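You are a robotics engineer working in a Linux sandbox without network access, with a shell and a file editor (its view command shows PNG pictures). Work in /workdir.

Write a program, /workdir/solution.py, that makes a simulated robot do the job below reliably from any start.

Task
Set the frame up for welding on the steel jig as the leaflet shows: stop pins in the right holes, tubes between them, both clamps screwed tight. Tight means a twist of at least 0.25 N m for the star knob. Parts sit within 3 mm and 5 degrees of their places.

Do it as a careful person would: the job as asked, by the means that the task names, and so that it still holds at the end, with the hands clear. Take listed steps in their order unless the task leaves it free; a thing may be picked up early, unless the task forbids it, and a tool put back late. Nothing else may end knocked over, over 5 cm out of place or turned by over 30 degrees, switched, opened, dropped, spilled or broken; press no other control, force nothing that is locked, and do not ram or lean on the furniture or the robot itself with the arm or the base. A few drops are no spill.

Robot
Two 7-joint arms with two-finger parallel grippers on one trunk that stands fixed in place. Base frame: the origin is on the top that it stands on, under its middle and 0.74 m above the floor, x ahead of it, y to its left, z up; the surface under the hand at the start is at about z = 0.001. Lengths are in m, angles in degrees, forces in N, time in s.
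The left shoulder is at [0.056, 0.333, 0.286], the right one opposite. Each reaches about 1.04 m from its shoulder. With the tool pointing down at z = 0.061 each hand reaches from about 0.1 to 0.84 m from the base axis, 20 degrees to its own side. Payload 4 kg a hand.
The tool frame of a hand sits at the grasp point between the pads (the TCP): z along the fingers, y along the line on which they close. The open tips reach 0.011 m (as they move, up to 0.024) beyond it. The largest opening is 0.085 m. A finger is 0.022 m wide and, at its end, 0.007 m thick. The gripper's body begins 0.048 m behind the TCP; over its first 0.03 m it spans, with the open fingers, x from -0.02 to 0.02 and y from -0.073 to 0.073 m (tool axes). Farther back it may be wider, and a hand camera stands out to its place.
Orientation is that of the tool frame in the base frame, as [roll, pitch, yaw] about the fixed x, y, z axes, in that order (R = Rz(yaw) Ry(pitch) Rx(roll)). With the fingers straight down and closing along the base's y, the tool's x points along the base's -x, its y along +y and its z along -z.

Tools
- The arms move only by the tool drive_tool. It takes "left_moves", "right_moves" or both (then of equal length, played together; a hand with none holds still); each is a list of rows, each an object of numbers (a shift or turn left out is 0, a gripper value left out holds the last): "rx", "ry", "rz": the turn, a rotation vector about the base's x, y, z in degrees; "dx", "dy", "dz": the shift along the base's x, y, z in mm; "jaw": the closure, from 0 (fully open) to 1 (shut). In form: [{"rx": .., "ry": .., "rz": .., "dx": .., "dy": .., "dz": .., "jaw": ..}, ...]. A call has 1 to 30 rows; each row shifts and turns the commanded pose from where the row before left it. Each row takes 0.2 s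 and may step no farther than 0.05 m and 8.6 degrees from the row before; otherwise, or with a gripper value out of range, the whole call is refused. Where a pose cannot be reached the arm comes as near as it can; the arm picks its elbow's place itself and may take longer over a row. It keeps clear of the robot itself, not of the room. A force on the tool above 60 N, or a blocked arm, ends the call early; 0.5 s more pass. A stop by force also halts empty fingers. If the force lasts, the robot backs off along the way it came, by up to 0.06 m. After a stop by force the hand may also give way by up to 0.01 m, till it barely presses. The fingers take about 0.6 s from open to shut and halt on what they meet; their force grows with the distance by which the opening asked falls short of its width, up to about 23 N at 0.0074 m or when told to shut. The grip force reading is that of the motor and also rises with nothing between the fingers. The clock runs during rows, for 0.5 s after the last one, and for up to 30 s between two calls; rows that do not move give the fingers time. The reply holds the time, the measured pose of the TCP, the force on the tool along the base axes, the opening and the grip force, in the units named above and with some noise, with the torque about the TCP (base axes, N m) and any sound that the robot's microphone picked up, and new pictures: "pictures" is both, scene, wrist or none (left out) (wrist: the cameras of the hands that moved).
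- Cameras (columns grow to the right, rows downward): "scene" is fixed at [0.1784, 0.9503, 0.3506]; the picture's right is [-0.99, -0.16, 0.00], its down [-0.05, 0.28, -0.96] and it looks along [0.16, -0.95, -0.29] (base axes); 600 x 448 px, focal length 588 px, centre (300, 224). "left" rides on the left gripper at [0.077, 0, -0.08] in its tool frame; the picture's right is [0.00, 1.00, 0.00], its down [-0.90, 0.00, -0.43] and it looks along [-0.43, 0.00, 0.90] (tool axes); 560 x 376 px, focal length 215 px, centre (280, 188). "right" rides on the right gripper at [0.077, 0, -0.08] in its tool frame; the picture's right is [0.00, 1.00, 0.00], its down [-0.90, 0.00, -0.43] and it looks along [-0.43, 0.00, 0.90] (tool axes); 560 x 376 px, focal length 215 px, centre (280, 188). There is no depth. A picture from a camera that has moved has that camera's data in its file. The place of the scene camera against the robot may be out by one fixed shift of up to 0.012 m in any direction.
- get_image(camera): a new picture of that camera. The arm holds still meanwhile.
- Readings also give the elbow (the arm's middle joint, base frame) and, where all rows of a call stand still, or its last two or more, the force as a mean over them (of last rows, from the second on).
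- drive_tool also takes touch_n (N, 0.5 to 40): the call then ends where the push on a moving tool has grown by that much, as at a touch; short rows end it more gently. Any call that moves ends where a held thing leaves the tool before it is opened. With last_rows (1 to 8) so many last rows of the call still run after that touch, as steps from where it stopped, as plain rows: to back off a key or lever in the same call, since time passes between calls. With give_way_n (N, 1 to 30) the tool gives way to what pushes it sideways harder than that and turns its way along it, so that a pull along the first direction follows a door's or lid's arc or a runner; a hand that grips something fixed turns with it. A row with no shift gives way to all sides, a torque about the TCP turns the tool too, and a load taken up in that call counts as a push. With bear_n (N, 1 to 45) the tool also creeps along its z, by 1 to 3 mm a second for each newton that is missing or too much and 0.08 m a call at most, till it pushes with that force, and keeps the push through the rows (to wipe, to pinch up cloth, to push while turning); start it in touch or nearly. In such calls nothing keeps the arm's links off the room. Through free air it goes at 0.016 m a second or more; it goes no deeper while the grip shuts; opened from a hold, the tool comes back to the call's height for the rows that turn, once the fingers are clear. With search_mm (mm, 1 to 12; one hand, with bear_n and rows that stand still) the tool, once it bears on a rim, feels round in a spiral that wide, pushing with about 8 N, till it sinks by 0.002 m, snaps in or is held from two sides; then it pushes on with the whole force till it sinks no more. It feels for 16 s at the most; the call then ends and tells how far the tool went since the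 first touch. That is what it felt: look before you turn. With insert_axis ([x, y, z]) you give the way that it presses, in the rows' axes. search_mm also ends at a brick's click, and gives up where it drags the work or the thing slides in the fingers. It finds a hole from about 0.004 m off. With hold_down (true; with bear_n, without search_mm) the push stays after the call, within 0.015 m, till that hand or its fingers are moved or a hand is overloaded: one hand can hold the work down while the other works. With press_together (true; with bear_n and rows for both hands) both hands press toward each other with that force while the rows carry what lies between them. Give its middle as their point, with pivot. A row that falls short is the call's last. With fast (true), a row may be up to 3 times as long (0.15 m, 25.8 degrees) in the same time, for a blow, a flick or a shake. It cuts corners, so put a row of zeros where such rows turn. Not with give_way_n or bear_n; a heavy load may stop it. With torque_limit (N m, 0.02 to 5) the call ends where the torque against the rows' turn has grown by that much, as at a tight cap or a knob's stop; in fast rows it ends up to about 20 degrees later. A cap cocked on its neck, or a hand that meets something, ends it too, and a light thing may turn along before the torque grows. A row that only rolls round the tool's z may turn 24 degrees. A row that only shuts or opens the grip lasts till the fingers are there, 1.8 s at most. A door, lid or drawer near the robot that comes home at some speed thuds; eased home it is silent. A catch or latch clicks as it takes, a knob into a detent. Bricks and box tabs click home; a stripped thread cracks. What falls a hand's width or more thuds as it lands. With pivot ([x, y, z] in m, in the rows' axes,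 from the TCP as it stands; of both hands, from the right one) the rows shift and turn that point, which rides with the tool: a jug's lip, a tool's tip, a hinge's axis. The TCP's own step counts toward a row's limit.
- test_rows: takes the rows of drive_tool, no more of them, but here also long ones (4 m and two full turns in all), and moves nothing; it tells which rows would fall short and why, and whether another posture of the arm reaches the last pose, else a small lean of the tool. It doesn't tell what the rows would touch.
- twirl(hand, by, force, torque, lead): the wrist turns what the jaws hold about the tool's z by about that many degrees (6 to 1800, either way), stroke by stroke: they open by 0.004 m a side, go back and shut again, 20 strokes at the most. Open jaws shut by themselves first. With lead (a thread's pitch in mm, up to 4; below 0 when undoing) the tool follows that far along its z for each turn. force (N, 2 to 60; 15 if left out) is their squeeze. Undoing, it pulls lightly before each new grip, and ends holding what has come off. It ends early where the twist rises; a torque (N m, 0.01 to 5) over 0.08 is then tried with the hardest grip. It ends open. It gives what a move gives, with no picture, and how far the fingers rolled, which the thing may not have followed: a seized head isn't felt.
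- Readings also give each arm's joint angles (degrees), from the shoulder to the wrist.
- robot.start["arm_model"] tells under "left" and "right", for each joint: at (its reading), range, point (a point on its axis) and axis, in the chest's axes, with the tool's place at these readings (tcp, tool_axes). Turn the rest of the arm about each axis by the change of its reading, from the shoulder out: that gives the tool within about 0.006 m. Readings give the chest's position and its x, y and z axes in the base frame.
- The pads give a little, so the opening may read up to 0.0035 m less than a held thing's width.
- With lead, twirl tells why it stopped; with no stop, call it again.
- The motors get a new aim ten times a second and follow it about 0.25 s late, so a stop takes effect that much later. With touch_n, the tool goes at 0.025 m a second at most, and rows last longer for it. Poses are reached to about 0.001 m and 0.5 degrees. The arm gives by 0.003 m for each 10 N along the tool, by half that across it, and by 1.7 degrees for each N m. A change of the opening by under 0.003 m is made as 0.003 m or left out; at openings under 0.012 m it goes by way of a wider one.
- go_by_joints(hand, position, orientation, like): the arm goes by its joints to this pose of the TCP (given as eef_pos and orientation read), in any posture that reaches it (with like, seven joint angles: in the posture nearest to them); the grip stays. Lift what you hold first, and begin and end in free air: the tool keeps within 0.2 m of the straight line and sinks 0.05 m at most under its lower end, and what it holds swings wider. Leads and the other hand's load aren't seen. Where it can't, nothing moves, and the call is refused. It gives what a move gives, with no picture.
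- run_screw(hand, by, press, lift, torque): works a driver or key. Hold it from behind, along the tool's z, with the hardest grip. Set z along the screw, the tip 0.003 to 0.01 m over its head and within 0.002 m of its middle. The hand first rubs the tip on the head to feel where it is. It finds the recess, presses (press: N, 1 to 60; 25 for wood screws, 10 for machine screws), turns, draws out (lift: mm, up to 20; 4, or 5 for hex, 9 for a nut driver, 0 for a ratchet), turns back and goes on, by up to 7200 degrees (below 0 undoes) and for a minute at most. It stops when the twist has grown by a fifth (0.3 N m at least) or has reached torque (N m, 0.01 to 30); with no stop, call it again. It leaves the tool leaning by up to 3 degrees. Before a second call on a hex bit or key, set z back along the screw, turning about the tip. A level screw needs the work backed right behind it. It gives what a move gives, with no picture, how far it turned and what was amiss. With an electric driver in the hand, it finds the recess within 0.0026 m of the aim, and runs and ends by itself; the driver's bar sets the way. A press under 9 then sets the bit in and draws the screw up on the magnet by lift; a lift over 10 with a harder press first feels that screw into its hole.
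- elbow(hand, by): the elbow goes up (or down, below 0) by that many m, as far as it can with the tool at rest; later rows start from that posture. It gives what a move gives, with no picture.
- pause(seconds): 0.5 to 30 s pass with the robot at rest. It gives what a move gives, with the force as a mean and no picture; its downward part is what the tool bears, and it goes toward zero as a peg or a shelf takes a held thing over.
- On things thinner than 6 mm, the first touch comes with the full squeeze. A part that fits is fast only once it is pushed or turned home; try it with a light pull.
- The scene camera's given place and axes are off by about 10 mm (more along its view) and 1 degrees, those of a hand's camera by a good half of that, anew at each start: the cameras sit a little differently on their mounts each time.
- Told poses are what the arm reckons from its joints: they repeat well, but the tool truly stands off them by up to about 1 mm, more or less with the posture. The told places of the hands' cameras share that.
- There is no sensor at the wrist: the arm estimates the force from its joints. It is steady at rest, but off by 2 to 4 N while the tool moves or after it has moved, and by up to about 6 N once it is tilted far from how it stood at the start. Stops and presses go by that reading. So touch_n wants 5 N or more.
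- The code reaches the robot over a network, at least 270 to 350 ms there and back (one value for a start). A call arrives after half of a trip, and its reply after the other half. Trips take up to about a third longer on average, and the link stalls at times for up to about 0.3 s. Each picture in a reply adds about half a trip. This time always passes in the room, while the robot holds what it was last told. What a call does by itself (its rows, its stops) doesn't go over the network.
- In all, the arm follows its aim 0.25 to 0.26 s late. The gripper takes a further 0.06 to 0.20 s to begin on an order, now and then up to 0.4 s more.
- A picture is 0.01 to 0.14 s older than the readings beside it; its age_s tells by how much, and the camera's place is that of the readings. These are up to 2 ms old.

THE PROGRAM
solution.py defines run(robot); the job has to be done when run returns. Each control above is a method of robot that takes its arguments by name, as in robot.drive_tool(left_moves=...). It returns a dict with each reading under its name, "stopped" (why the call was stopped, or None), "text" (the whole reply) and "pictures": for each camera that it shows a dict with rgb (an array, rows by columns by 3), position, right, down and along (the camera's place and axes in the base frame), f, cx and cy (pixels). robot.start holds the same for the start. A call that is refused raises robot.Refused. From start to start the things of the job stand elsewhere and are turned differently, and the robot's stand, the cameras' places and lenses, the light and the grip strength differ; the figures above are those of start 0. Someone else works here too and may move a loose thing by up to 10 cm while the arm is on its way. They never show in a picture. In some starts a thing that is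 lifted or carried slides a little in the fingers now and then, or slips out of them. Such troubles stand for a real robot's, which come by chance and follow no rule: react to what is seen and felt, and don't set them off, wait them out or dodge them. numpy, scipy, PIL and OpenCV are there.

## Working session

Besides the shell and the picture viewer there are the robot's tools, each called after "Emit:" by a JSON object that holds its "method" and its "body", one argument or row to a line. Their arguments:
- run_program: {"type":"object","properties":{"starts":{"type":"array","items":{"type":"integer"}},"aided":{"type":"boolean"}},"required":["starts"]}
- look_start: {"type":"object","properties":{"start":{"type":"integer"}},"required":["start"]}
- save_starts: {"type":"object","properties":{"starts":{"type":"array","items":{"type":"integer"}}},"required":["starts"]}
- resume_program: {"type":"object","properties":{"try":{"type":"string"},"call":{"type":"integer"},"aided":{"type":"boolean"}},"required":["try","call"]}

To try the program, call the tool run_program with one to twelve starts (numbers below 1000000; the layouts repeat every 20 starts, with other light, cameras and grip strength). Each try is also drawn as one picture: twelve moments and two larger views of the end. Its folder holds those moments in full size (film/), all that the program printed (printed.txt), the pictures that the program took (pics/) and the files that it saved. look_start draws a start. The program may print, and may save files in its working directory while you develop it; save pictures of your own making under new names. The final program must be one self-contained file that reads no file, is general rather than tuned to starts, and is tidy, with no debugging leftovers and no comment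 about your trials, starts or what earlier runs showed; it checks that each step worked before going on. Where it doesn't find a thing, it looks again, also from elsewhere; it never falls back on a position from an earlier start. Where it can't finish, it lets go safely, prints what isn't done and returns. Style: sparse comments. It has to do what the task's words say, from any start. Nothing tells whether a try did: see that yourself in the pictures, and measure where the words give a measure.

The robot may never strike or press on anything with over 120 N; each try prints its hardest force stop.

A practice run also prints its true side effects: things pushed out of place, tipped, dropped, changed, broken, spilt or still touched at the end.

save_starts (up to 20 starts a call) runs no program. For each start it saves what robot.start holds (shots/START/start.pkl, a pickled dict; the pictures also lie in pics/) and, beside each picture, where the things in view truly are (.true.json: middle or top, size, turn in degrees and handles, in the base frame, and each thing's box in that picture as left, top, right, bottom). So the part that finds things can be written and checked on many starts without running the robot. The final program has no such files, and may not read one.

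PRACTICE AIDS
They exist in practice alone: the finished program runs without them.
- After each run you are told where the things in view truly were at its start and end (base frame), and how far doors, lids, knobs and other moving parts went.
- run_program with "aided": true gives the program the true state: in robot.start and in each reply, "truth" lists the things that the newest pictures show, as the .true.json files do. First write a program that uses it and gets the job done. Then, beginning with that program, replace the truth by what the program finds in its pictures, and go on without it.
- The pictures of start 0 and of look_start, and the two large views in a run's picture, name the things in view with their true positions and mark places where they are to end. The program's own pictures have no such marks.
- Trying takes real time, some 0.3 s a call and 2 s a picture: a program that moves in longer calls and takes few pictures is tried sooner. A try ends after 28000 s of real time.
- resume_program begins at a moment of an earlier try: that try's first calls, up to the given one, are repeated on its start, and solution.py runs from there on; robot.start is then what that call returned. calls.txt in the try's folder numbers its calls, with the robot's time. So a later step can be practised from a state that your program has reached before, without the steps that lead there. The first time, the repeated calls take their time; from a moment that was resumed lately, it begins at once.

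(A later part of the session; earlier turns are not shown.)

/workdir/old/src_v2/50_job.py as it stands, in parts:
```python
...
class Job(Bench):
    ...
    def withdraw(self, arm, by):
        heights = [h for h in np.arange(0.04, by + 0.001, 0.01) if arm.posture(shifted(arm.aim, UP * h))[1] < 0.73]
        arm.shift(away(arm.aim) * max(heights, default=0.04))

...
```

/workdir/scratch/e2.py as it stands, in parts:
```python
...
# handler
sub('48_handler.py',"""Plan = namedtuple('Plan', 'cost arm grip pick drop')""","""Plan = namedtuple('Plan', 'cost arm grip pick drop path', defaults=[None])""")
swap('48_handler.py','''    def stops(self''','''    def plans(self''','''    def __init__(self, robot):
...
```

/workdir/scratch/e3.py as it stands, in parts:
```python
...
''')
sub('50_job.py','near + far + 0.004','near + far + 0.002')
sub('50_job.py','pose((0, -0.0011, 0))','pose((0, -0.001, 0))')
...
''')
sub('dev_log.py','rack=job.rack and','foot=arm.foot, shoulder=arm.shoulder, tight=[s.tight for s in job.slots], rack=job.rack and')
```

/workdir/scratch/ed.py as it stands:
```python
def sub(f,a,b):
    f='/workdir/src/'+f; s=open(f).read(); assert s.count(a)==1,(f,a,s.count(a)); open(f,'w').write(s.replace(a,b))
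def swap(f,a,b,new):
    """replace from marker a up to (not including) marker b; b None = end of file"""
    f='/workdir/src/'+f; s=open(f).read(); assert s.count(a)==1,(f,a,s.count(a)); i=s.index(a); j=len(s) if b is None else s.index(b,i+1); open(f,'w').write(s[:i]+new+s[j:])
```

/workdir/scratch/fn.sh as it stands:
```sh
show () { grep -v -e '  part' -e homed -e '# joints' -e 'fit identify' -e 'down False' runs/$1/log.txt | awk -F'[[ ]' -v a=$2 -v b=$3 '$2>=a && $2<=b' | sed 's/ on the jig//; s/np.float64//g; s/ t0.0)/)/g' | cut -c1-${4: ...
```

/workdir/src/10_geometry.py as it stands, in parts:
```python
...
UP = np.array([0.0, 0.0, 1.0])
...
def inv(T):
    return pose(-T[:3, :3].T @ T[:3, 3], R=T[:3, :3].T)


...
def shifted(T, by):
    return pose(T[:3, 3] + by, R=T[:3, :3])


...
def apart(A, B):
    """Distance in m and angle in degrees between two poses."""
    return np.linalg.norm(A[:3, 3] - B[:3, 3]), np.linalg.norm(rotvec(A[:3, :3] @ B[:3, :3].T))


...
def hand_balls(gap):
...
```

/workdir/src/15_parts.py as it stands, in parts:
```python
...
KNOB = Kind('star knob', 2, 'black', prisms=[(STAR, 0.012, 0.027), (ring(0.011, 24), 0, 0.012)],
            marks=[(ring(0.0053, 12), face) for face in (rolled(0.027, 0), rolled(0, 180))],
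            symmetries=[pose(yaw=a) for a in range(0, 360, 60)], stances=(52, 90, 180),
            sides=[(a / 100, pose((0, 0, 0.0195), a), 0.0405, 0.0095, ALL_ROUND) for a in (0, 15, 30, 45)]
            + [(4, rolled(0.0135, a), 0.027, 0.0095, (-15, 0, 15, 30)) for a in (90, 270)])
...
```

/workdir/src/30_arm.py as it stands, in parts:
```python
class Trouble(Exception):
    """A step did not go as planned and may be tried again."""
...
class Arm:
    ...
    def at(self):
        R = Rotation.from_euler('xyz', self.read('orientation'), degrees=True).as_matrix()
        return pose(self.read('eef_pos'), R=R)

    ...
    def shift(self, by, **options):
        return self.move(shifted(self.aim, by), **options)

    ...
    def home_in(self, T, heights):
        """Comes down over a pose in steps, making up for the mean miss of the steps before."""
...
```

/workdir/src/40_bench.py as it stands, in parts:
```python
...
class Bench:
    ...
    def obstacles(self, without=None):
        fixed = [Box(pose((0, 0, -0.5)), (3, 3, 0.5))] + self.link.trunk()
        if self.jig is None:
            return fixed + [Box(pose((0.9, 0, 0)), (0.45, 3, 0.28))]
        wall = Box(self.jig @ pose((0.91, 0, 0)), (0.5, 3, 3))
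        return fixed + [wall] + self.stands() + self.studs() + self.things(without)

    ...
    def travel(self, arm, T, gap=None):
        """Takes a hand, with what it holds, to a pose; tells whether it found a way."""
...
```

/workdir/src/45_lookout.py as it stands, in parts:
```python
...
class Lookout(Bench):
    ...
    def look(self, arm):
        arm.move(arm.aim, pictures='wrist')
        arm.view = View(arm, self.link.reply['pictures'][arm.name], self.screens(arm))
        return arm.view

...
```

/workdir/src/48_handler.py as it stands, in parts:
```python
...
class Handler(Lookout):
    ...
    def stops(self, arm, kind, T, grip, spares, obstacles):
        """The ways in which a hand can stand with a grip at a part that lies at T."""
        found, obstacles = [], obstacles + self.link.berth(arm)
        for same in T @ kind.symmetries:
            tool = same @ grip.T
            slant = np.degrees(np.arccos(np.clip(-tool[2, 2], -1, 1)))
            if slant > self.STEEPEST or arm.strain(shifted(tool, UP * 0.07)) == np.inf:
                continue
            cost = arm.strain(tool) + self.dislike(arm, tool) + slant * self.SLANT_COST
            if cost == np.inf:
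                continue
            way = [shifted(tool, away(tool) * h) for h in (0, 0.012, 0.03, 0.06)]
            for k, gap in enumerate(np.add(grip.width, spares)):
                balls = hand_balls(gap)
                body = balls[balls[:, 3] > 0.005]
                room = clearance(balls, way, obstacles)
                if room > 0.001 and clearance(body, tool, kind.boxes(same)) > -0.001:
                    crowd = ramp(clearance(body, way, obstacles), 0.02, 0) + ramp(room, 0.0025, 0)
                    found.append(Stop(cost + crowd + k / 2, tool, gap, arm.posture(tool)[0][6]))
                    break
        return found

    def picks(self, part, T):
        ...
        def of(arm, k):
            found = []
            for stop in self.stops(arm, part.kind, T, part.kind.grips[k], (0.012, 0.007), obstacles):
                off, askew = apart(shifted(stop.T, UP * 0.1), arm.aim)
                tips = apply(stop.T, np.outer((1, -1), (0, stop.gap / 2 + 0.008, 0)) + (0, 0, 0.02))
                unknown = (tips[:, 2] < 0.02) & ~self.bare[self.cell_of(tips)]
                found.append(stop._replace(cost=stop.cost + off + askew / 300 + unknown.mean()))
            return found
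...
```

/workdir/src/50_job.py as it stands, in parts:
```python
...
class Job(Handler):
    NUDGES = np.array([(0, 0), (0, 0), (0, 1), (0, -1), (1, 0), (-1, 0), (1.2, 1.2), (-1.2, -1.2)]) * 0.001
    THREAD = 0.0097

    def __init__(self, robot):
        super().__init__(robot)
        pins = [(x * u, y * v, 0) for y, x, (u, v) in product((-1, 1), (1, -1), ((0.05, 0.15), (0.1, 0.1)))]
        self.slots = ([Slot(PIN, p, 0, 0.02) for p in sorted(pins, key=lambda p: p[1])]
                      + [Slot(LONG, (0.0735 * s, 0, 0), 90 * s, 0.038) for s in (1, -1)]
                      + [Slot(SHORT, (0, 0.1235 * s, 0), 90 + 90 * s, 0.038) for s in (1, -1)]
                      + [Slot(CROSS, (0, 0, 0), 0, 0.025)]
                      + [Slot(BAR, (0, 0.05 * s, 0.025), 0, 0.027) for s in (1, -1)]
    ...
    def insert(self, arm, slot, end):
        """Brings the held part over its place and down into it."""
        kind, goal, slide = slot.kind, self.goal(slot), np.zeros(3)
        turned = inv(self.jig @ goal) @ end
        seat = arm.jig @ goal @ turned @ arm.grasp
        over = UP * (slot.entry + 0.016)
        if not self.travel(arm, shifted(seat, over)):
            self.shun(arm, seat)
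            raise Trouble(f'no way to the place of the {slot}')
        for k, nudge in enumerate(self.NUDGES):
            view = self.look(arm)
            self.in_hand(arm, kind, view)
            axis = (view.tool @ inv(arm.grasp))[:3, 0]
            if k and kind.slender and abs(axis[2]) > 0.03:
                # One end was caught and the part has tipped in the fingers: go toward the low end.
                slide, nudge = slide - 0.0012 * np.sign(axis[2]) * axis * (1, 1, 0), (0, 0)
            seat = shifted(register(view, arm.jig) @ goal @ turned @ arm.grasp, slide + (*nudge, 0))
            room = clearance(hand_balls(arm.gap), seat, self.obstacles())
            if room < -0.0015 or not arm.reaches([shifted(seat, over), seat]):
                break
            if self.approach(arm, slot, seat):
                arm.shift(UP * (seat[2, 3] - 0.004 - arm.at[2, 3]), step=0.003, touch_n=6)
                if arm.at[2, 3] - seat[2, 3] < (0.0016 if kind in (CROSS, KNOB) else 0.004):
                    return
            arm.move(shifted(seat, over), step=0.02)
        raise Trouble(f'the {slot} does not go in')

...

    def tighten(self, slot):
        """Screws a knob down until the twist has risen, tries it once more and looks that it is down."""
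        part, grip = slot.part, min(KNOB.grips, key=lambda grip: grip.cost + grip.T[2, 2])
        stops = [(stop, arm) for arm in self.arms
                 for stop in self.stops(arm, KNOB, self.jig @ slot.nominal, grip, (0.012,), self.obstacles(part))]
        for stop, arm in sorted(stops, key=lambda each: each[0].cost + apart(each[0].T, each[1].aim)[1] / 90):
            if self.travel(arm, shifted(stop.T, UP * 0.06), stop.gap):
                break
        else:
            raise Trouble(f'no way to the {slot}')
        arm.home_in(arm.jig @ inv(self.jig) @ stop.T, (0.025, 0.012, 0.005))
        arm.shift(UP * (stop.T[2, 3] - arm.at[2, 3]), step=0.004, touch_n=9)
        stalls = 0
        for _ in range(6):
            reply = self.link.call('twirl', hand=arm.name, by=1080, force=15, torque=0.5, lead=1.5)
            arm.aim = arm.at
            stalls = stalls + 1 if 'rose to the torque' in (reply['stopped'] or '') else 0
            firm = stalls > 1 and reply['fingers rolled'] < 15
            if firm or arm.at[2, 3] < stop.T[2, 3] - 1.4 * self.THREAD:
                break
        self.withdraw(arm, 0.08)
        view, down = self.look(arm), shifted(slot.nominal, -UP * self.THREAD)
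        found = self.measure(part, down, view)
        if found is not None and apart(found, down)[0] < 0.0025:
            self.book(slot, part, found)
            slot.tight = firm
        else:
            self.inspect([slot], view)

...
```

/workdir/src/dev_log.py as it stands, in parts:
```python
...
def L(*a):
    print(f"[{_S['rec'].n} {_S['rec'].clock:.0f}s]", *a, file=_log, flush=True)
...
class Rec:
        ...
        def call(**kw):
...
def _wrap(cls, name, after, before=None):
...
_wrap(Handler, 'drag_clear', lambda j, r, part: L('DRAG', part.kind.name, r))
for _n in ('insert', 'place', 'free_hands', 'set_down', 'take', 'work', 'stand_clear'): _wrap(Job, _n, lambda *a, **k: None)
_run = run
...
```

```bash
cd /workdir && . scratch/fn.sh; show 018_start17 300 800 150 | grep -e twirl -e TIGHT | sed 's/fingers rolled/fr/; s/the twist at the wrist rose to the torque asked for/ROSE/; s/.strokes//' | awk '{printf "%s | ", $0; if ($0 ~ /TIGHT/) print ""}' | sed 's/  # twirl//g' | cut -c1-420 | tail -32; echo; for r in 014_start6 014_start7 014_start8 014_start9 014_start10 014_start11 014_start12 014_start13 014_start14 014_start15 014_start16; do grep -e twirl -e TIGHT runs/$r/log.txt | sed "s/.*fingers rolled: //; s/', 'strokes: /\//; s/', 'stopped: the twist at the wrist rose to the torque asked for/R/; s/'\]//; s/.*TIGHT.* mm on the jig/=>/" | tr '\n' ' '; echo; done; grep -n "twirl" runs/018_start17/calls.txt | head -8 | cut -c1-250
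```

```text
[300 2178s] TIGHT star knob at x = 0 mm, y = 50 mm False (0.0 49.8 40.0 y10.8) | 
[310 2265s]  ['fr: 671.0', : 7', 'stopped: ROSE'] | [311 2280s]  ['fr: 1.0', : 1', 'stopped: the grip shut on nothing'] | [312 2283s]  ['fr: 0.0', : 0', 'stopped: the jaws are shut, and hold nothing'] | [313 2285s]  ['fr: 0.0', : 0', 'stopped: the jaws are shut, and hold nothing'] | [314 2287s]  ['fr: 0.0', : 0', 'stopped: the jaws are shut, and hold nothing'] | [315 2290s]  ['fr: 0.0', : 0', 'stopped: the jaws are s
[328 2380s]  ['fr: 292.0', : 8', 'stopped: ROSE'] | [329 2408s]  ['fr: 106.0', : 2', 'stopped: the grip shut on nothing'] | [330 2410s]  ['fr: 0.0', : 0', 'stopped: the jaws are shut, and hold nothing'] | [331 2412s]  ['fr: 0.0', : 0', 'stopped: the jaws are shut, and hold nothing'] | [332 2414s]  ['fr: 0.0', : 0', 'stopped: the jaws are shut, and hold nothing'] | [333 2417s]  ['fr: 0.0', : 0', 'stopped: the jaws are
[346 2455s]  ['fr: 29.0', : 2', 'stopped: ROSE'] | [347 2522s]  ['fr: 821.0', : 6'] | [348 2549s]  ['fr: 20.0', : 1', 'stopped: the grip shut on nothing'] | [349 2551s]  ['fr: 0.0', : 0', 'stopped: the jaws are shut, and hold nothing'] | [350 2554s]  ['fr: 0.0', : 0', 'stopped: the jaws are shut, and hold nothing'] | [351 2556s]  ['fr: 0.0', : 0', 'stopped: the jaws are shut, and hold nothing'] | [354 2559s] TIGHT st
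[366 2607s]  ['fr: 57.0', : 4', 'stopped: ROSE'] | [367 2645s]  ['fr: 233.0', : 4', 'stopped: ROSE'] | [368 2716s]  ['fr: 566.0', : 7'] | [369 2788s]  ['fr: 454.0', : 8', 'stopped: the grip shut on nothing'] | [370 2790s]  ['fr: 0.0', : 0', 'stopped: the jaws are shut, and hold nothing'] | [371 2793s]  ['fr: 0.0', : 0', 'stopped: the jaws are shut, and hold nothing'] | [374 2795s] TIGHT star knob at x = 0 mm, y = 50 
[385 2870s]  ['fr: 394.0', : 7', 'stopped: ROSE'] | [386 2911s]  ['fr: 157.0', : 5', 'stopped: the grip shut on nothing'] | [387 2914s]  ['fr: 0.0', : 0', 'stopped: the jaws are shut, and hold nothing'] | [388 2916s]  ['fr: 0.0', : 0', 'stopped: the jaws are shut, and hold nothing'] | [389 2918s]  ['fr: 0.0', : 0', 'stopped: the jaws are shut, and hold nothing'] | [390 2921s]  ['fr: 0.0', : 0', 'stopped: the jaws are
[403 2980s]  ['fr: 101.0', : 5', 'stopped: ROSE'] | [404 3008s]  ['fr: 180.0', : 4', 'stopped: ROSE'] | [405 3083s]  ['fr: 776.0', : 7'] | [406 3148s]  ['fr: 481.0', : 8'] | [407 3166s]  ['fr: 0.0', : 0', 'stopped: the grip shut on nothing'] | [408 3168s]  ['fr: 0.0', : 0', 'stopped: the jaws are shut, and hold nothing'] | [411 3171s] TIGHT star knob at x = 0 mm, y = 50 mm False (0.1 50.0 40.0 y4.4) | 
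[421 3204s]  ['fr: 8.0', : 2', 'stopped: ROSE'] | [422 3279s]  ['fr: 546.0', : 9'] | [423 3291s]  ['fr: 1.0', : 2', 'stopped: ROSE'] | [424 3339s]  ['fr: 205.0', : 4', 'stopped: the grip shut on nothing'] | [425 3341s]  ['fr: 0.0', : 0', 'stopped: the jaws are shut, and hold nothing'] | [426 3344s]  ['fr: 0.0', : 0', 'stopped: the jaws are shut, and hold nothing'] | [429 3346s] TIGHT star knob at x = 0 mm, y = 50 mm 
[439 3391s]  ['fr: 57.0', : 4', 'stopped: ROSE'] | [440 3459s]  ['fr: 449.0', : 6', 'stopped: ROSE'] | [441 3471s]  ['fr: 1.0', : 2', 'stopped: ROSE'] | [444 3474s] TIGHT star knob at x = 0 mm, y = 50 mm True (-0.1 50.0 40.0 y3.2) | 
[479 3603s]  ['fr: 840.0', : 6'] | [480 3663s]  ['fr: 720.0', : 5'] | [481 3738s]  ['fr: 578.0', : 7', 'stopped: ROSE'] | [482 3790s]  ['fr: 307.0', : 7', 'stopped: ROSE'] | [483 3860s]  ['fr: 229.0', : 10', 'stopped: ROSE'] | [484 3928s]  ['fr: 531.0', : 7'] | [487 3930s] TIGHT star knob at x = 0 mm, y = -50 mm False (-0.5 -49.8 40.0 y10.9) | 
[496 3999s]  ['fr: 491.0', : 6', 'stopped: ROSE'] | [497 4069s]  ['fr: 489.0', : 8'] | [498 4125s]  ['fr: 235.0', : 7', 'stopped: the grip shut on nothing'] | [499 4127s]  ['fr: 0.0', : 0', 'stopped: the jaws are shut, and hold nothing'] | [500 4130s]  ['fr: 0.0', : 0', 'stopped: the jaws are shut, and hold nothing'] | [501 4132s]  ['fr: 0.0', : 0', 'stopped: the jaws are shut, and hold nothing'] | [504 4135s] TIGHT 
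[515 4238s]  ['fr: 548.0', : 8'] | [516 4261s]  ['fr: 65.0', : 4', 'stopped: ROSE'] | [517 4302s]  ['fr: 51.0', : 5', 'stopped: ROSE'] | [518 4340s]  ['fr: 160.0', : 5', 'stopped: ROSE'] | [519 4377s]  ['fr: 198.0', : 6', 'stopped: ROSE'] | [520 4403s]  ['fr: 110.0', : 4', 'stopped: ROSE'] | [523 4405s] TIGHT star knob at x = 0 mm, y = -50 mm False (0.2 -50.1 40.0 y4.9) | 
[534 4488s]  ['fr: 549.0', : 6', 'stopped: ROSE'] | [535 4520s]  ['fr: 179.0', : 4', 'stopped: ROSE'] | [536 4585s]  ['fr: 480.0', : 9'] | [537 4604s]  ['fr: 0.0', : 0', 'stopped: the grip shut on nothing'] | [538 4606s]  ['fr: 0.0', : 0', 'stopped: the jaws are shut, and hold nothing'] | [539 4608s]  ['fr: 0.0', : 0', 'stopped: the jaws are shut, and hold nothing'] | [542 4611s] TIGHT star knob at x = 0 mm, y = -50 
[553 4647s]  ['fr: 1.0', : 2', 'stopped: ROSE'] | [554 4712s]  ['fr: 301.0', : 8'] | [555 4784s]  ['fr: 396.0', : 9'] | [556 4796s]  ['fr: 1.0', : 2', 'stopped: ROSE'] | [557 4867s]  ['fr: 347.0', : 10'] | [558 4880s]  ['fr: 1.0', : 2', 'stopped: ROSE'] | [561 4882s] TIGHT star knob at x = 0 mm, y = -50 mm False (0.0 -50.0 40.0 y1.4) | 
[571 4974s]  ['fr: 673.0', : 9'] | [572 5034s]  ['fr: 282.0', : 7'] | [573 5058s]  ['fr: 62.0', : 3', 'stopped: ROSE'] | [574 5090s]  ['fr: 171.0', : 3', 'stopped: the grip shut on nothing'] | [575 5092s]  ['fr: 0.0', : 0', 'stopped: the jaws are shut, and hold nothing'] | [576 5094s]  ['fr: 0.0', : 0', 'stopped: the jaws are shut, and hold nothing'] | [579 5097s] TIGHT star knob at x = 0 mm, y = -50 mm False (-0.3 -
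[589 5200s]  ['fr: 313.0', : 11', 'stopped: ROSE'] | [590 5237s]  ['fr: 172.0', : 5', 'stopped: ROSE'] | [591 5253s]  ['fr: 62.0', : 2', 'stopped: ROSE'] | [592 5305s]  ['fr: 323.0', : 7', 'stopped: ROSE'] | [593 5320s]  ['fr: 31.0', : 2', 'stopped: ROSE'] | [594 5334s]  ['fr: 31.0', : 2', 'stopped: ROSE'] | [597 5337s] TIGHT star knob at x = 0 mm, y = -50 mm False (0.1 -50.2 40.0 y-1.1) | 
[608 5374s]  ['fr: 17.0', : 2', 'stopped: ROSE'] | [609 5427s]  ['fr: 483.0', : 7', 'stopped: ROSE'] | [610 5489s]  ['fr: 711.0', : 7'] | [611 5537s]  ['fr: 172.0', : 5', 'stopped: the grip shut on nothing'] | [612 5539s]  ['fr: 0.0', : 0', 'stopped: the jaws are shut, and hold nothing'] | [613 5541s]  ['fr: 0.0', : 0', 'stopped: the jaws are shut, and hold nothing'] | [616 5544s] TIGHT star knob at x = 0 mm, y = -50
[627 5599s]  ['fr: 73.0', : 5', 'stopped: ROSE'] | [628 5676s]  ['fr: 458.0', : 8'] | [629 5725s]  ['fr: 145.0', : 6', 'stopped: ROSE'] | [630 5739s]  ['fr: 29.0', : 2', 'stopped: ROSE'] | [631 5824s]  ['fr: 860.0', : 8', 'stopped: ROSE'] | [632 5879s]  ['fr: 322.0', : 5', 'stopped: the grip shut on nothing'] | [635 5881s] TIGHT star knob at x = 0 mm, y = -50 mm False (0.2 -50.0 40.0 y-3.0) | 
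[646 5931s]  ['fr: 86.0', : 4', 'stopped: ROSE'] | [647 5965s]  ['fr: 320.0', : 4', 'stopped: ROSE'] | [648 6027s]  ['fr: 441.0', : 7', 'stopped: ROSE'] | [649 6070s]  ['fr: 286.0', : 4', 'stopped: the grip shut on nothing'] | [650 6072s]  ['fr: 0.0', : 0', 'stopped: the jaws are shut, and hold nothing'] | [651 6075s]  ['fr: 0.0', : 0', 'stopped: the jaws are shut, and hold nothing'] | [654 6077s] TIGHT star knob at 
[665 6114s]  ['fr: 21.0', : 2', 'stopped: ROSE'] | [666 6182s]  ['fr: 425.0', : 7', 'stopped: the grip shut on nothing'] | [667 6184s]  ['fr: 0.0', : 0', 'stopped: the jaws are shut, and hold nothing'] | [668 6186s]  ['fr: 0.0', : 0', 'stopped: the jaws are shut, and hold nothing'] | [669 6189s]  ['fr: 0.0', : 0', 'stopped: the jaws are shut, and hold nothing'] | [670 6191s]  ['fr: 0.0', : 0', 'stopped: the jaws are 
[683 6231s]  ['fr: 55.0', : 2', 'stopped: ROSE'] | [684 6304s]  ['fr: 478.0', : 7', 'stopped: the grip shut on nothing'] | [685 6306s]  ['fr: 0.0', : 0', 'stopped: the jaws are shut, and hold nothing'] | [686 6308s]  ['fr: 0.0', : 0', 'stopped: the jaws are shut, and hold nothing'] | [687 6311s]  ['fr: 0.0', : 0', 'stopped: the jaws are shut, and hold nothing'] | [688 6313s]  ['fr: 0.0', : 0', 'stopped: the jaws are 
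[701 6348s]  ['fr: 21.0', : 2', 'stopped: ROSE'] | [702 6413s]  ['fr: 340.0', : 8', 'stopped: ROSE'] | [703 6437s]  ['fr: 194.0', : 2', 'stopped: the grip shut on nothing'] | [704 6439s]  ['fr: 0.0', : 0', 'stopped: the jaws are shut, and hold nothing'] | [705 6441s]  ['fr: 0.0', : 0', 'stopped: the jaws are shut, and hold nothing'] | [706 6444s]  ['fr: 0.0', : 0', 'stopped: the jaws are shut, and hold nothing'] | [7
[719 6480s]  ['fr: 21.0', : 2', 'stopped: ROSE'] | [720 6549s]  ['fr: 590.0', : 8'] | [721 6593s]  ['fr: 350.0', : 5', 'stopped: ROSE'] | [722 6610s]  ['fr: 30.0', : 1', 'stopped: the grip shut on nothing'] | [723 6613s]  ['fr: 0.0', : 0', 'stopped: the jaws are shut, and hold nothing'] | [724 6615s]  ['fr: 0.0', : 0', 'stopped: the jaws are shut, and hold nothing'] | [727 6618s] TIGHT star knob at x = 0 mm, y = -50 
[737 6716s]  ['fr: 716.0', : 7'] | [738 6766s]  ['fr: 253.0', : 7', 'stopped: ROSE'] | [739 6822s]  ['fr: 320.0', : 5', 'stopped: the grip shut on nothing'] | [740 6824s]  ['fr: 0.0', : 0', 'stopped: the jaws are shut, and hold nothing'] | [741 6827s]  ['fr: 0.0', : 0', 'stopped: the jaws are shut, and hold nothing'] | [742 6829s]  ['fr: 0.0', : 0', 'stopped: the jaws are shut, and hold nothing'] | [745 6832s] TIGHT 
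[755 6882s]  ['fr: 322.0', : 4', 'stopped: ROSE'] | [756 6912s]  ['fr: 177.0', : 4', 'stopped: ROSE'] | [757 6940s]  ['fr: 182.0', : 4', 'stopped: ROSE'] | [758 6962s]  ['fr: 170.0', : 2', 'stopped: the grip shut on nothing'] | [759 6964s]  ['fr: 0.0', : 0', 'stopped: the jaws are shut, and hold nothing'] | [760 6966s]  ['fr: 0.0', : 0', 'stopped: the jaws are shut, and hold nothing'] | [763 6969s] TIGHT star knob at
[773 7018s]  ['fr: 143.0', : 4', 'stopped: ROSE'] | [774 7097s]  ['fr: 810.0', : 7', 'stopped: ROSE'] | [775 7131s]  ['fr: 212.0', : 2', 'stopped: the grip shut on nothing'] | [776 7133s]  ['fr: 0.0', : 0', 'stopped: the jaws are shut, and hold nothing'] | [777 7135s]  ['fr: 0.0', : 0', 'stopped: the jaws are shut, and hold nothing'] | [778 7155s]  ['fr: 60.0', : 1', 'stopped: the grip shut on nothing'] | [781 7157s]
[791 7235s]  ['fr: 498.0', : 7', 'stopped: ROSE'] | [792 7247s]  ['fr: 1.0', : 2', 'stopped: ROSE'] | [795 7250s] TIGHT star knob at x = 0 mm, y = -50 mm True (0.0 -50.6 40.0 y-6.7) | 

1030.0/6 750.0/5 339.0/4R 1.0/2R => True (-0.2 50.5 40.0 y-36.6 t0.0) 830.0/6 720.0/5 578.0/6R 1.0/2R => True (0.4 -50.0 40.0 y14.1 t0.0) 
1030.0/6 720.0/5 379.0/5R 1.0/2R => True (0.3 50.0 40.0 y18.1 t0.0) 850.0/6 720.0/5 540.0/6R 1.0/2R => True (0.1 -50.0 40.0 y-29.9 t0.0) 
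810.0/6 720.0/5 591.0/6R 1.0/2R => True (0.3 50.0 40.0 y23.5 t0.0) 830.0/6 720.0/5 589.0/6R 1.0/2R => True (0.3 -50.0 40.0 y-32.8 t0.0) 
880.0/6 720.0/5 512.0/5R 6.0/2R => True (-0.3 50.0 40.0 y20.7 t0.0) 840.0/6 720.0/5 552.0/6R 21.0/2R 1.0/2R => True (-0.2 -50.1 40.0 y16.7 t0.0) 
840.0/6 720.0/5 552.0/6R 1.0/2R => True (-0.3 49.8 40.0 y26.8 t0.0) 880.0/6 720.0/5 522.0/6R 1.0/2R => True (-0.7 -49.8 40.0 y19.9 t0.0) 
1030.0/6 730.0/5 362.0/5R 57.0/4R 21.0/2R 337.0/5', 'stopped: the grip shut on nothing => False (-0.2 49.9 40.0 y15.7 t0.0) 1.0/2R 88.0/3R 181.0/5R 229.0/3', 'stopped: the grip shut on nothing 0.0/0', 'stopped: the jaws are shut, and hold nothing 0.0/0', 'stopped: the jaws are shut, and hold nothing => False (0.4 50.3 40.0 y10.4 t0.0) 1.0/2R 1.0/2R => True (0.4 49.9 40.0 y12.5 t0.0) 820.0/6 720.0/5 634.0/6 1.0/2R 0.0/2R => True (0.2 -50.1 40.0 y14.7 t0.0) 
870.0/6 720.0/5 507.0/5R 0.0/2R => True (-0.2 50.0 40.0 y18.7 t0.0) 1020.0/6 720.0/5 372.0/5R 0.0/2R => True (0.2 -50.3 40.0 y13.0 t0.0) 
1030.0/6 730.0/5 424.0/5R 1.0/2R => True (-0.4 49.7 40.0 y21.2 t0.0) 830.0/6 720.0/5 552.0/6R 284.0/10R 1.0/2R => True (-0.0 -49.8 40.0 y28.5 t0.0) 
850.0/6 720.0/5 552.0/7R 1.0/2R => True (-0.3 49.8 40.0 y30.1 t0.0) 810.0/6 720.0/5 578.0/6R 30.0/2R 1.0/2R => True (0.3 -49.6 40.0 y13.0 t0.0) 
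830.0/6 720.0/5 552.0/6R 1.0/2R => True (0.3 49.8 40.0 y18.5 t0.0) 850.0/6 720.0/5 502.0/5R 1.0/2R => True (-0.3 -50.2 40.0 y31.0 t0.0) 
1030.0/6 730.0/5 378.0/5R 1.0/2R => True (-0.4 50.2 40.0 y18.3 t0.0) 880.0/6 720.0/5 542.0/6R 1.0/2R => True (-0.1 -50.2 40.0 y19.3 t0.0) 
558:558 1103.9 s twirl
559:559 1163.7 s twirl
560:560 1229.7 s twirl
561:561 1266.4 s twirl
562:562 1321.7 s twirl
563:563 1393.5 s twirl
577:577 1464.2 s twirl
578:578 1508.3 s twirl
```

```bash
cd /workdir && python3 - <<'EOF'
import sys; sys.path.insert(0,'scratch')
from ed import *
sub('48_handler.py','''        """The ways in which a hand can stand with a grip at a part that lies at T."""''',
'''        """The ways in which a hand can stand with a grip at a part at T, given room for wider openings."""''')
sub('48_handler.py','''            for k, gap in enumerate(np.add(grip.width, spares)):
                balls = hand_balls(gap)
''','''            for k, spare in enumerate(spares):
                balls, gap = hand_balls(grip.width + spare), grip.width + max(spare - 0.005, 0.007)
''')
sub('48_handler.py','cost + crowd + k / 2','cost + crowd + 0.6 * k * k')
sub('48_handler.py','(0.012, 0.007), obstacles','(0.017, 0.012, 0.007), obstacles')
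swap('50_job.py','    def tighten(self, slot):','''        self.withdraw(arm, 0.08)
        view, down''','''    def twirl(self, arm, by, force, torque):
        """How far the fingers rolled and why they stopped."""
        reply = self.link.call('twirl', hand=arm.name, by=by, force=force, torque=torque, lead=self.LEAD * 1000)
        arm.aim = arm.at
        return reply['fingers rolled'], reply['stopped'] or ''

    def screw_down(self, arm, way):
        """Runs a knob down its thread; tells whether it then stands a twist well over the one asked for."""
        left = 360 * way / self.LEAD + 400
        while left > 30:
            rolled, stopped = self.twirl(arm, min(left, 1080), 15, 0.4)
            left = 0 if stopped or rolled < 30 else left - rolled
        for torque in (0.5, 0.4, 0.34):
            rolled, stopped = self.twirl(arm, 45, 60, torque)
            if 'rose to the torque' in stopped and rolled < 15:
                return True
        return False

    def tighten(self, slot):
        """Screws a knob tight and looks that it is down on its bar."""
        part, grip = slot.part, min(KNOB.grips, key=lambda grip: grip.cost + grip.T[2, 2])
        down = shifted(slot.nominal, -UP * self.THREAD)
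        way = slot.found[2, 3] - down[2, 3]
        stops = [(stop, arm) for arm in self.arms for stop in
                 self.stops(arm, KNOB, self.jig @ shifted(down, UP * way), grip, (0.017, 0.012), self.obstacles(part))]
        for stop, arm in sorted(stops, key=lambda each: each[0].cost + apart(each[0].T, each[1].aim)[1] / 90):
            if self.travel(arm, shifted(stop.T, UP * 0.06), stop.gap):
                break
        else:
            raise Trouble(f'no way to the {slot}')
        arm.home_in(arm.jig @ inv(self.jig) @ stop.T, (0.025, 0.012, 0.005))
        arm.shift(UP * (stop.T[2, 3] - arm.at[2, 3]), step=0.004, touch_n=9)
        firm = self.screw_down(arm, way)
''')
sub('50_job.py','''        view, down = self.look(arm), shifted(slot.nominal, -UP * self.THREAD)
''','''        view = self.look(arm)
''')
sub('50_job.py','    THREAD = 0.0097\n','    THREAD, LEAD = 0.0097, 0.0015\n')
sub('dev_log.py',"""for _n in ('insert',""","""_wrap(Job, 'twirl', lambda j, r, arm, *a: L('  twirled', a, ((inv(arm.jig) @ arm.at)[:3, 3] * 1000).round(1), arm.gap))
for _n in ('insert',""")
EOF
sed -n '/def tighten/,/def place/p' src/50_job.py; sed -n '545,552p' runs/018_start17/calls.txt; ls runs/018_start17 | grep -e v020 -e v019; python3 scratch/mkres.py 018_start17 208
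```

```text
    def tighten(self, slot):
        """Screws a knob tight and looks that it is down on its bar."""
        part, grip = slot.part, min(KNOB.grips, key=lambda grip: grip.cost + grip.T[2, 2])
        down = shifted(slot.nominal, -UP * self.THREAD)
        way = slot.found[2, 3] - down[2, 3]
        stops = [(stop, arm) for arm in self.arms for stop in
                 self.stops(arm, KNOB, self.jig @ shifted(down, UP * way), grip, (0.017, 0.012), self.obstacles(part))]
        for stop, arm in sorted(stops, key=lambda each: each[0].cost + apart(each[0].T, each[1].aim)[1] / 90):
            if self.travel(arm, shifted(stop.T, UP * 0.06), stop.gap):
                break
        else:
            raise Trouble(f'no way to the {slot}')
        arm.home_in(arm.jig @ inv(self.jig) @ stop.T, (0.025, 0.012, 0.005))
        arm.shift(UP * (stop.T[2, 3] - arm.at[2, 3]), step=0.004, touch_n=9)
        firm = self.screw_down(arm, way)
        self.withdraw(arm, 0.08)
        view = self.look(arm)
        found = self.measure(part, down, view)
        if found is not None and apart(found, down)[0] < 0.0025:
            self.book(slot, part, found)
            slot.tight = firm
        else:
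            self.inspect([slot], view)

    def place(self, slot, part):
545 1017.6 s drive_tool
546 1019.5 s drive_tool
547 1019.9 s test_rows
548 1021.1 s drive_tool
549 1022.1 s drive_tool
550 1023.0 s test_rows
551 1029.2 s drive_tool
552 1029.5 s test_rows
v0196_insert.pkl
v0208_place.pkl
1903 solution.py
```

Emit:
{"method": "resume_program", "body": {
  "try": "018_start17",
  "call": 549,
  "aided": true
}}

```text
start 17: the program ran to its end; ended at 4216 s after 2256 calls; force stops 0; side effects: none; picture: runs/019_start17/film.png
truly, at the start (base frame, m): stop pin middle [0.288, 0.314, 0.035], turned -90.0 degrees; stop pin middle [0.35, 0.314, 0.035], turned -90.0 degrees; stop pin middle [0.412, 0.314, 0.035], turned -90.0 degrees; stop pin middle [0.474, 0.314, 0.035], turned -90.0 degrees; stop pin middle [0.288, 0.256, 0.035], turned -90.0 degrees; stop pin middle [0.35, 0.256, 0.035], turned -90.0 degrees; stop pin middle [0.412, 0.256, 0.035], turned -90.0 degrees; stop pin middle [0.474, 0.256, 0.035], turned -90.0 degrees; long tube middle [0.416, 0.2, 0.013], turned 179.0 degrees; short tube middle [0.452, -0.348, 0.013], turned -4.0 degrees; long tube middle [0.359, -0.28, 0.013], turned -5.0 degrees; short tube middle [0.425, -0.407, 0.013], turned -178.0 degrees; cross tube middle [0.451, -0.451, 0.013], turned -90.0 degrees; clamp bar middle [0.144, -0.13, 0.008], turned -133.0 degrees; clamp bar middle [0.53, -0.504, 0.008], turned 172.0 degrees; star knob middle [0.225, 0.4, 0.014], turned -164.0 degrees
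truly, at the end (base frame, m): stop pin middle [0.281, 0.055, 0.044], turned -92.0 degrees; stop pin middle [0.332, 0.105, 0.044], turned -124.0 degrees; stop pin middle [0.431, 0.105, 0.044], turned -123.0 degrees; stop pin middle [0.481, 0.055, 0.044], turned -125.0 degrees; stop pin middle [0.281, -0.145, 0.044], turned -131.0 degrees; stop pin middle [0.33, -0.196, 0.044], turned -147.0 degrees; stop pin middle [0.431, -0.195, 0.044], turned -158.0 degrees; stop pin middle [0.481, -0.145, 0.044], turned -119.0 degrees; long tube middle [0.456, -0.044, 0.048], turned 90.0 degrees; short tube middle [0.382, 0.079, 0.048], turned 180.0 degrees; long tube middle [0.306, -0.045, 0.048], turned -90.0 degrees; short tube middle [0.36, -0.101, 0.062], turned -37.0 degrees; cross tube middle [0.381, -0.063, 0.05], turned 75.0 degrees; clamp bar middle [0.38, 0.004, 0.067], turned 180.0 degrees; clamp bar middle [0.415, -0.147, 0.067], turned -145.0 degrees; star knob middle [0.226, 0.401, 0.014], turned -163.0 degrees
Stopped too many tries at the clamp bar at x = 0 mm, y = -50 mm on the jig
['clamp bar at x = 0 mm, y = -50 mm on the jig', 'star knob at x = 0 mm, y = -50 mm on the jig']
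clock 4216.3 calls 2256 ['92:the star knob at x = 0 mm, y = -50 mm on the jig does not go', '202:the clamp bar at x = 0 mm, y = -50 mm on the jig does not go', '291:the clamp bar at x = 0 mm, y = -50 mm on the jig does not go', '379:the clamp bar at x = 0 mm, y = -50 mm on the jig does not go', '467:the clamp bar at x = 0 mm, y = -50 mm on the jig does not go', '469:the clamp bar slipped out', '552:the clamp bar at x = 0 mm, y = -50 mm on the jig does not go', '640:the clamp bar at x = 0 mm, y = -50 mm on the jig does not go', '728:the clamp bar at x = 0 mm, y = -50 mm on the jig does not go', '816:the clamp bar at x = 0 mm, y = -50 mm on the jig does not go', '904:the clamp bar at x = 0 mm, y = -50 mm on the jig does not go', '992:the clamp bar at x = 0 mm, y = -50 mm on the jig does not go', '1080:the clamp bar at x = 0 mm, y = -50 mm on the jig does not go', '1168:the clamp bar at x = 0 mm, y = -50 mm on the jig does not go', '1257:the clamp bar at x = 0 mm, y = -50 mm on the jig does not go', '1345:the clamp bar at x = 0 mm, y = -50 mm on the jig does not go', '1437:the clamp bar at x = 0 mm, y = -50 mm on the jig does not go', '1526:the clamp bar at x = 0 mm, y = -50 mm on the jig does not go', '1615:the clamp bar at x = 0 mm, y = -50 mm on the jig does not go', '1704:the clamp bar at x = 0 mm, y = -50 mm on the jig does not go', '1793:the clamp bar at x = 0 mm, y = -50 mm on the jig does not go', '1882:the clamp bar at x = 0 mm, y = -50 mm on the jig does not go', '1971:the clamp bar at x = 0 mm, y = -50 mm on the jig does not go', '2060:the clamp bar at x = 0 mm, y = -50 mm on the jig does not go', '2149:the clamp bar at x = 0 mm, y = -50 mm on the jig does not go', '2244:the clamp bar at x = 0 mm, y = -50 mm on the jig does not go', '2248:the right arm did not get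 there: ', '2249:the right arm did not get there: ']
```

```bash
cd /workdir && . scratch/fn.sh; show 019_start17 0 205 220 | head -120; ls runs/019_start17 | head -30
```

```text
[9 1114s]   # twirl ['fingers rolled: 820.0', 'strokes: 6']
[9 1114s]   twirled (1080, 15, 0.4) [-0.3 49.7 78.6] 0.0605
[10 1174s]   # twirl ['fingers rolled: 720.0', 'strokes: 5']
[10 1174s]   twirled (1080, 15, 0.4) [-0.1 49.5 75.8] 0.0605
[11 1241s]   # twirl ['fingers rolled: 578.0', 'strokes: 6', 'stopped: the twist at the wrist rose to the torque asked for']
[11 1241s]   twirled (1080, 15, 0.4) [ 0.3 49.6 74.5] 0.0605
[12 1254s]   # twirl ['fingers rolled: 1.0', 'strokes: 2', 'stopped: the twist at the wrist rose to the torque asked for']
[12 1254s]   twirled (45, 60, 0.5) [ 0.4 50.  74.1] 0.0583
[15 1257s]   view tighten right [0.449 0.021 0.258] [ 44  28  -2  93   1  59 -35]
[15 1257s] TIGHT star knob at x = 0 mm, y = 50 mm True (-0.1 50.0 40.0 y26.0)
[15 1257s] == star knob at x = 0 mm, y = -50 mm try 1 cpu 3
[15 1257s] plan star knob (225.0 399.8 0.0 y16.1) ('left', 'pick', '(228.1 400.7 31.9 y16.1 t165.0)', 'drop', '(382.4 -97.7 116.6 y-60.0 t165.0)', 'gap', 0.0525, 'cost', (3.4), 'G', array([-0.003,  0.   ,  0.032]))
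[22 1274s]   view pick left [0.315 0.428 0.17 ] [-21  15   0 136   2  44   3]
[22 1274s]    fit spot star knob (225.0 399.9 0.0 y15.9) sh1.00 m0.97 ag0.97 ti0.67 err[ 0.  -0.1 -0.5] yaw-164.0 tilt0
[26 1280s] pick True gap 0.0403 [-0.5, -0.9, -0.1]
[29 1290s]    fit in_hand star knob (380.1 -94.5 104.1 y117.3 t0.7) sh1.00 m0.76 ag0.67 ti0.68 err[ 0.2  0.6 -0.4] yaw120.0 tilt1
[29 1290s]   in hand True (4.6 0.4 32.1 y-177.1 t165.1) jig (0.2 -0.1 0.0 y-0.0)
[35 1296s]   down True [-0.6 -0.4  6.6] [-0.3, -0.7, -0.1]
[37 1298s]    fit in_hand star knob (380.2 -93.8 105.4 y123.6 t1.8) sh1.00 m0.73 ag0.61 ti0.66 err[-0.7  0.8 -0.1] yaw123.0 tilt2
[37 1298s]   in hand True (4.1 0.2 32.1 y179.2 t166.8) jig (0.0 -0.0 0.0 y-0.0)
[43 1304s]   down True [-0.3 -0.3  6.8] [0.2, 0.8, 0.9]
[45 1307s]    fit in_hand star knob (380.1 -94.8 104.6 y116.9 t0.5) sh1.00 m0.82 ag0.68 ti0.71 err[-0.8  0.3  0.1] yaw119.0 tilt1
[45 1307s]   in hand True (4.4 0.3 31.8 y-177.8 t166.7) jig (-0.1 -0.2 0.0 y-0.0)
[51 1313s]   down True [-0.   0.1  6.8] [-0.4, -0.6, -0.1]
[53 1315s]    fit in_hand star knob (380.8 -93.2 105.1 y123.8 t1.6) sh1.00 m0.78 ag0.71 ti0.65 err[-0.4 -0.6 -0.4] yaw122.0 tilt1
[53 1315s]   in hand True (4.2 -0.4 31.7 y178.2 t167.6) jig (-0.0 -0.1 0.0 y-0.0)
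[59 1322s]   down True [-0.4  0.1  6.8] [0.6, -1.0, 0.4]
[61 1324s]    fit in_hand star knob (379.7 -94.7 104.1 y116.8 t0.5) sh1.00 m0.75 ag0.69 ti0.69 err[-0.2  0.3 -0.4] yaw118.0 tilt1
[61 1324s]   in hand True (3.6 0.0 32.3 y-178.8 t168.0) jig (0.0 0.0 0.0 y0.0)
[67 1330s]   down True [0.6 0.1 6. ] [-0.2, -1.6, -0.6]
[69 1332s]    fit in_hand star knob (382.5 -96.0 105.6 y120.9 t0.8) sh1.00 m0.78 ag0.69 ti0.67 err[ 0.4 -1.   0.1] yaw121.0 tilt2
[69 1332s]   in hand True (5.3 -0.4 31.0 y180.0 t167.3) jig (-0.0 -0.0 0.0 y0.0)
[75 1338s]   down True [0.4 0.5 7.4] [0.2, -0.7, 0.5]
[77 1340s]    fit in_hand star knob (378.2 -92.7 104.2 y120.3 t3.9) sh1.00 m0.79 ag0.65 ti0.63 err[-0.4  0.4 -0.3] yaw120.0 tilt2
[77 1340s]   in hand True (3.2 -0.5 32.0 y179.5 t171.3) jig (0.0 -0.1 0.0 y-0.0)
[83 1347s]   down True [-0.1 -0.5  6.7] [-0.4, -0.4, -0.1]
[85 1349s]    fit in_hand star knob (382.1 -93.9 104.6 y118.4 t2.1) sh1.00 m0.79 ag0.72 ti0.68 err[-0.1  0.6  0.1] yaw119.0 tilt2
[85 1349s]   in hand True (3.9 -0.4 31.8 y-178.9 t169.2) jig (0.0 -0.0 0.0 y-0.0)
[91 1355s]   down True [ 0.3 -0.1  6.7] [-0.2, -1.1, -0.5]
[92 1356s] TROUBLE in insert : the star knob at x = 0 mm, y = -50 mm does not go in
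[95 1365s]   view set_down left [0.31  0.43  0.151] [-19  17   5 141  -2  33   8]
[95 1365s]    fit in_hand star knob (223.8 400.6 60.0 y-164.5 t1.8) sh1.00 m0.81 ag0.77 ti0.93 err[-0.8 -0.4 -0.5] yaw-163.0 tilt2
[95 1365s]   in hand True (2.9 -0.4 32.3 y-178.3 t170.9) jig (0.0 0.0 0.0 y0.0)
[97 1369s]   down True [-154.1  498.9  -85.3] [-0.9, -1.2, -0.7]
[108 1394s]   view seek right [0.245 0.363 0.297] [ 65  49  -1  53 -17  67  60]
[108 1394s]   sightings 7 [('(227.8 401.1 10.1 y-161.7 t5.7)', (0.98)), ('(223.2 402.0 0.9 y-162.5 t3.6)', (0.97))]
[115 1416s]   view seek left [0.341 0.467 0.235] [-40   5 -16 134   2  42  -8]
[115 1416s]   sightings 9 [('(224.3 400.6 -1.2 y-44.0 t1.8)', (0.93)), ('(222.6 399.8 -3.2 y15.7 t2.9)', (0.92))]
[115 1416s]    fit levelled star knob (225.0 401.2 -0.0 y17.5) sh1.00 m0.97 ag0.96 ti0.59 err[-1.   0.2 -0.5] yaw-163.0 tilt0
[115 1416s] SEEK star knob [0.225 0.4   0.013] ('(225.0 401.2 -0.0 y17.5)', 'err[-1.   0.2 -0.5] yaw-163.0 tilt0')
[119 1432s]   view inspect left [ 0.393 -0.112  0.259] [51 30 -1 91  1 60  8]
[119 1432s]    fit measure clamp bar (381.6 -94.2 60.0 y-179.2) sh1.00 m0.62 ag0.32 ti0.96 err[  0.6  -0.2 -15.5] yaw-179.0 tilt9
[119 1432s]    fit measure clamp bar (381.6 -91.8 60.0 y178.9) sh1.00 m0.61 ag0.31 ti0.96 err[  0.6   2.2 -15.5] yaw-179.0 tilt9
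[122 1436s]   view inspect left [ 0.49  -0.156  0.259] [ 54  42   6  67  -5  71 -18]
[122 1436s]    fit measure clamp bar (379.0 -90.4 60.0 y178.5) sh1.00 m0.51 ag0.26 ti0.96 err[ -2.    3.6 -15.5] yaw-179.0 tilt9
[122 1436s]    fit measure clamp bar (379.0 -90.4 60.0 y178.5) sh1.00 m0.51 ag0.26 ti0.96 err[ -2.    3.6 -15.5] yaw-179.0 tilt9
[125 1440s]   view seek left [ 0.344 -0.073  0.297] [ 75  16  13 113  12  35 -42]
[125 1440s]   sightings 5 [('(379.9 -94.5 74.3 y-179.3 t9.2)', (0.92)), ('(433.9 -20.4 82.6 y90.7 t20.6)', (0.5))]
[128 1448s]   view seek left [ 0.462 -0.095  0.332] [ 60  34  15  70  -8  77 -46]
[128 1448s]   sightings 3 [('(380.0 -95.3 73.7 y0.7 t11.3)', (0.96)), ('(338.1 -26.2 54.7 y86.7 t7.8)', (0.5))]
[128 1448s] SEEK clamp bar [ 0.381 -0.094  0.067] ('(379.9 -94.6 74.2 y-179.3 t9.3)', 'err[ 0.1 -0.5 -1.4] yaw-179.0 tilt9')
[128 1448s] INSPECT [('clamp', 'OUT')]
[128 1448s] == clamp bar at x = 0 mm, y = -50 mm try 1 cpu 31
[128 1448s] plan clamp bar (379.9 -94.6 74.2 y-179.3 t9.3) ('left', 'pick', '(384.2 -94.1 100.1 y0.7 t170.7)', 'drop', '(380.8 -94.8 86.3 y-0.0 t180.0)', 'gap', 0.04, 'cost', (0.9), 'G', array([-0.   ,  0.   ,  0.026]))
[131 1456s]   view pick left [ 0.469 -0.089  0.247] [ 55  40  13  73 -16  74 -40]
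[131 1456s]    fit spot clamp bar (379.9 -94.8 75.4 y-179.3 t8.8) sh0.83 m0.98 ag0.94 ti0.96 err[ 0.  -0.5 -0.2] yaw-179.0 tilt9
[136 1463s]    fit in_hand clamp bar (380.1 -94.7 75.2 y-179.3 t9.4) sh0.83 m0.99 ag0.99 ti0.92 err[ 0.3  0.6 -0.4] yaw-179.0 tilt9
[136 1463s]   in hand True (0.1 0.1 25.1 y-179.9 t179.2) jig (0.1 0.2 0.0 y0.0)
[136 1463s] pick True gap 0.0281 [-0.6, 0.7, 0.2]
[139 1466s]    fit in_hand clamp bar (380.7 -95.7 102.3 y179.8 t0.6) sh1.00 m1.00 ag0.99 ti0.96 err[-0.3  0.2 -0.2] yaw180.0 tilt1
[139 1466s]   in hand True (0.2 0.1 25.5 y-179.9 t178.9) jig (-0.1 -0.0 0.0 y-0.0)
[145 1473s]   down True [ 0.2 -0.6 14.8] [-0.4, -2.4, -2.6]
[147 1476s]    fit in_hand clamp bar (379.7 -95.2 103.0 y179.7 t9.6) sh0.83 m0.92 ag0.85 ti0.93 err[-0.  -0.2 -0.6] yaw180.0 tilt9
[147 1476s]   in hand True (-0.5 -0.0 25.4 y-179.9 t169.4) jig (0.3 0.0 0.0 y0.0)
[153 1483s]   down True [-1.2 -0.7 15.2] [-2.3, -2.6, -0.5]
[155 1485s]    fit in_hand clamp bar (380.6 -95.8 103.2 y179.9 t7.7) sh0.67 m0.89 ag0.76 ti0.92 err[-0.4  0.2 -0.4] yaw-180.0 tilt9
[155 1485s]   in hand True (-1.9 0.0 25.1 y-179.9 t161.6) jig (0.0 -0.2 0.0 y0.0)
[161 1492s]   down True [-0.1 -0.5 26.7] [-0.4, -0.9, -0.5]
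[163 1494s]    fit in_hand clamp bar (384.8 -95.3 103.8 y-179.9 t0.4) sh0.80 m0.87 ag0.77 ti0.95 err[ 1.8 -0.3  0.3] yaw-180.0 tilt2
[163 1494s]   in hand True (-1.9 0.0 25.1 y-179.9 t161.6) jig (0.1 -0.1 0.0 y0.0)
[169 1500s]   down True [ 0.4  0.1 26.2] [-0.6, -0.6, -0.5]
[171 1502s]    fit in_hand clamp bar (384.9 -96.6 104.4 y-180.0 t0.1) sh0.80 m0.84 ag0.78 ti0.94 err[0.9 0.4 0.9] yaw-180.0 tilt2
[171 1502s]   in hand True (-1.9 0.0 25.1 y-179.9 t161.6) jig (-0.0 -0.1 0.0 y-0.0)
[177 1509s]   down True [ 0.2 -0.6 26.1] [-1.5, -0.1, -1.8]
[179 1511s]    fit in_hand clamp bar (385.7 -95.3 104.0 y-179.8 t0.6) sh0.80 m0.89 ag0.84 ti0.95 err[0.8 0.7 0.5] yaw-180.0 tilt2
[179 1511s]   in hand True (0.1 -0.1 24.6 y179.8 t160.9) jig (0.0 0.0 0.0 y0.0)
[185 1518s]   down True [-0.  -0.2 16.3] [0.4, -1.3, -1.2]
[187 1520s]    fit in_hand clamp bar (379.2 -95.2 101.6 y179.8 t8.7) sh0.67 m0.95 ag0.90 ti0.93 err[-0.6  0.8 -0.9] yaw180.0 tilt9
[187 1520s]   in hand True (-2.3 -0.1 25.2 y-180.0 t152.2) jig (0.1 0.2 0.0 y0.0)
[193 1527s]   down True [ 0.1  0.4 26.3] [0.5, -1.9, -1.5]
[195 1529s]    fit in_hand clamp bar (384.8 -95.7 103.7 y-180.0 t0.5) sh0.80 m0.91 ag0.86 ti0.95 err[0.8 0.2 0.2] yaw180.0 tilt2
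[195 1529s]   in hand True (-2.3 -0.1 25.2 y-180.0 t152.2) jig (0.1 -0.1 0.0 y0.0)
[201 1537s]   down True [ 1.  -0.1 26.3] [-0.7, -1.0, -0.6]
[202 1538s] TROUBLE in insert : the clamp bar at x = 0 mm, y = -50 mm does not go in
[205 1541s]   view set_down left [ 0.419 -0.087  0.254] [ 81  33  28  98   1  40 -62]
[205 1541s]    fit in_hand clamp bar (380.6 -95.8 133.9 y-179.2 t9.2) sh0.67 m0.94 ag0.85 ti0.94 err[-0.3 -0.5 -1.7] yaw-179.0 tilt11
[205 1541s]   in hand True (-2.3 -0.1 25.2 y-180.0 t152.2) jig (0.0 -0.1 0.0 y0.0)
calls.txt
film
film.png
log.txt
pics
printed.txt
solution.py
v0015_tighten.pkl
v0022_pick.pkl
v0029_insert.pkl
v0037_insert.pkl
v0045_insert.pkl
v0053_insert.pkl
v0061_insert.pkl
v0069_insert.pkl
v0077_insert.pkl
v0085_insert.pkl
v0095_set_down.pkl
v0108_seek.pkl
v0115_seek.pkl
v0119_inspect.pkl
v0122_inspect.pkl
v0125_seek.pkl
v0128_seek.pkl
v0131_pick.pkl
v0136_close_on.pkl
v0139_insert.pkl
v0147_insert.pkl
v0155_insert.pkl
v0163_insert.pkl
```

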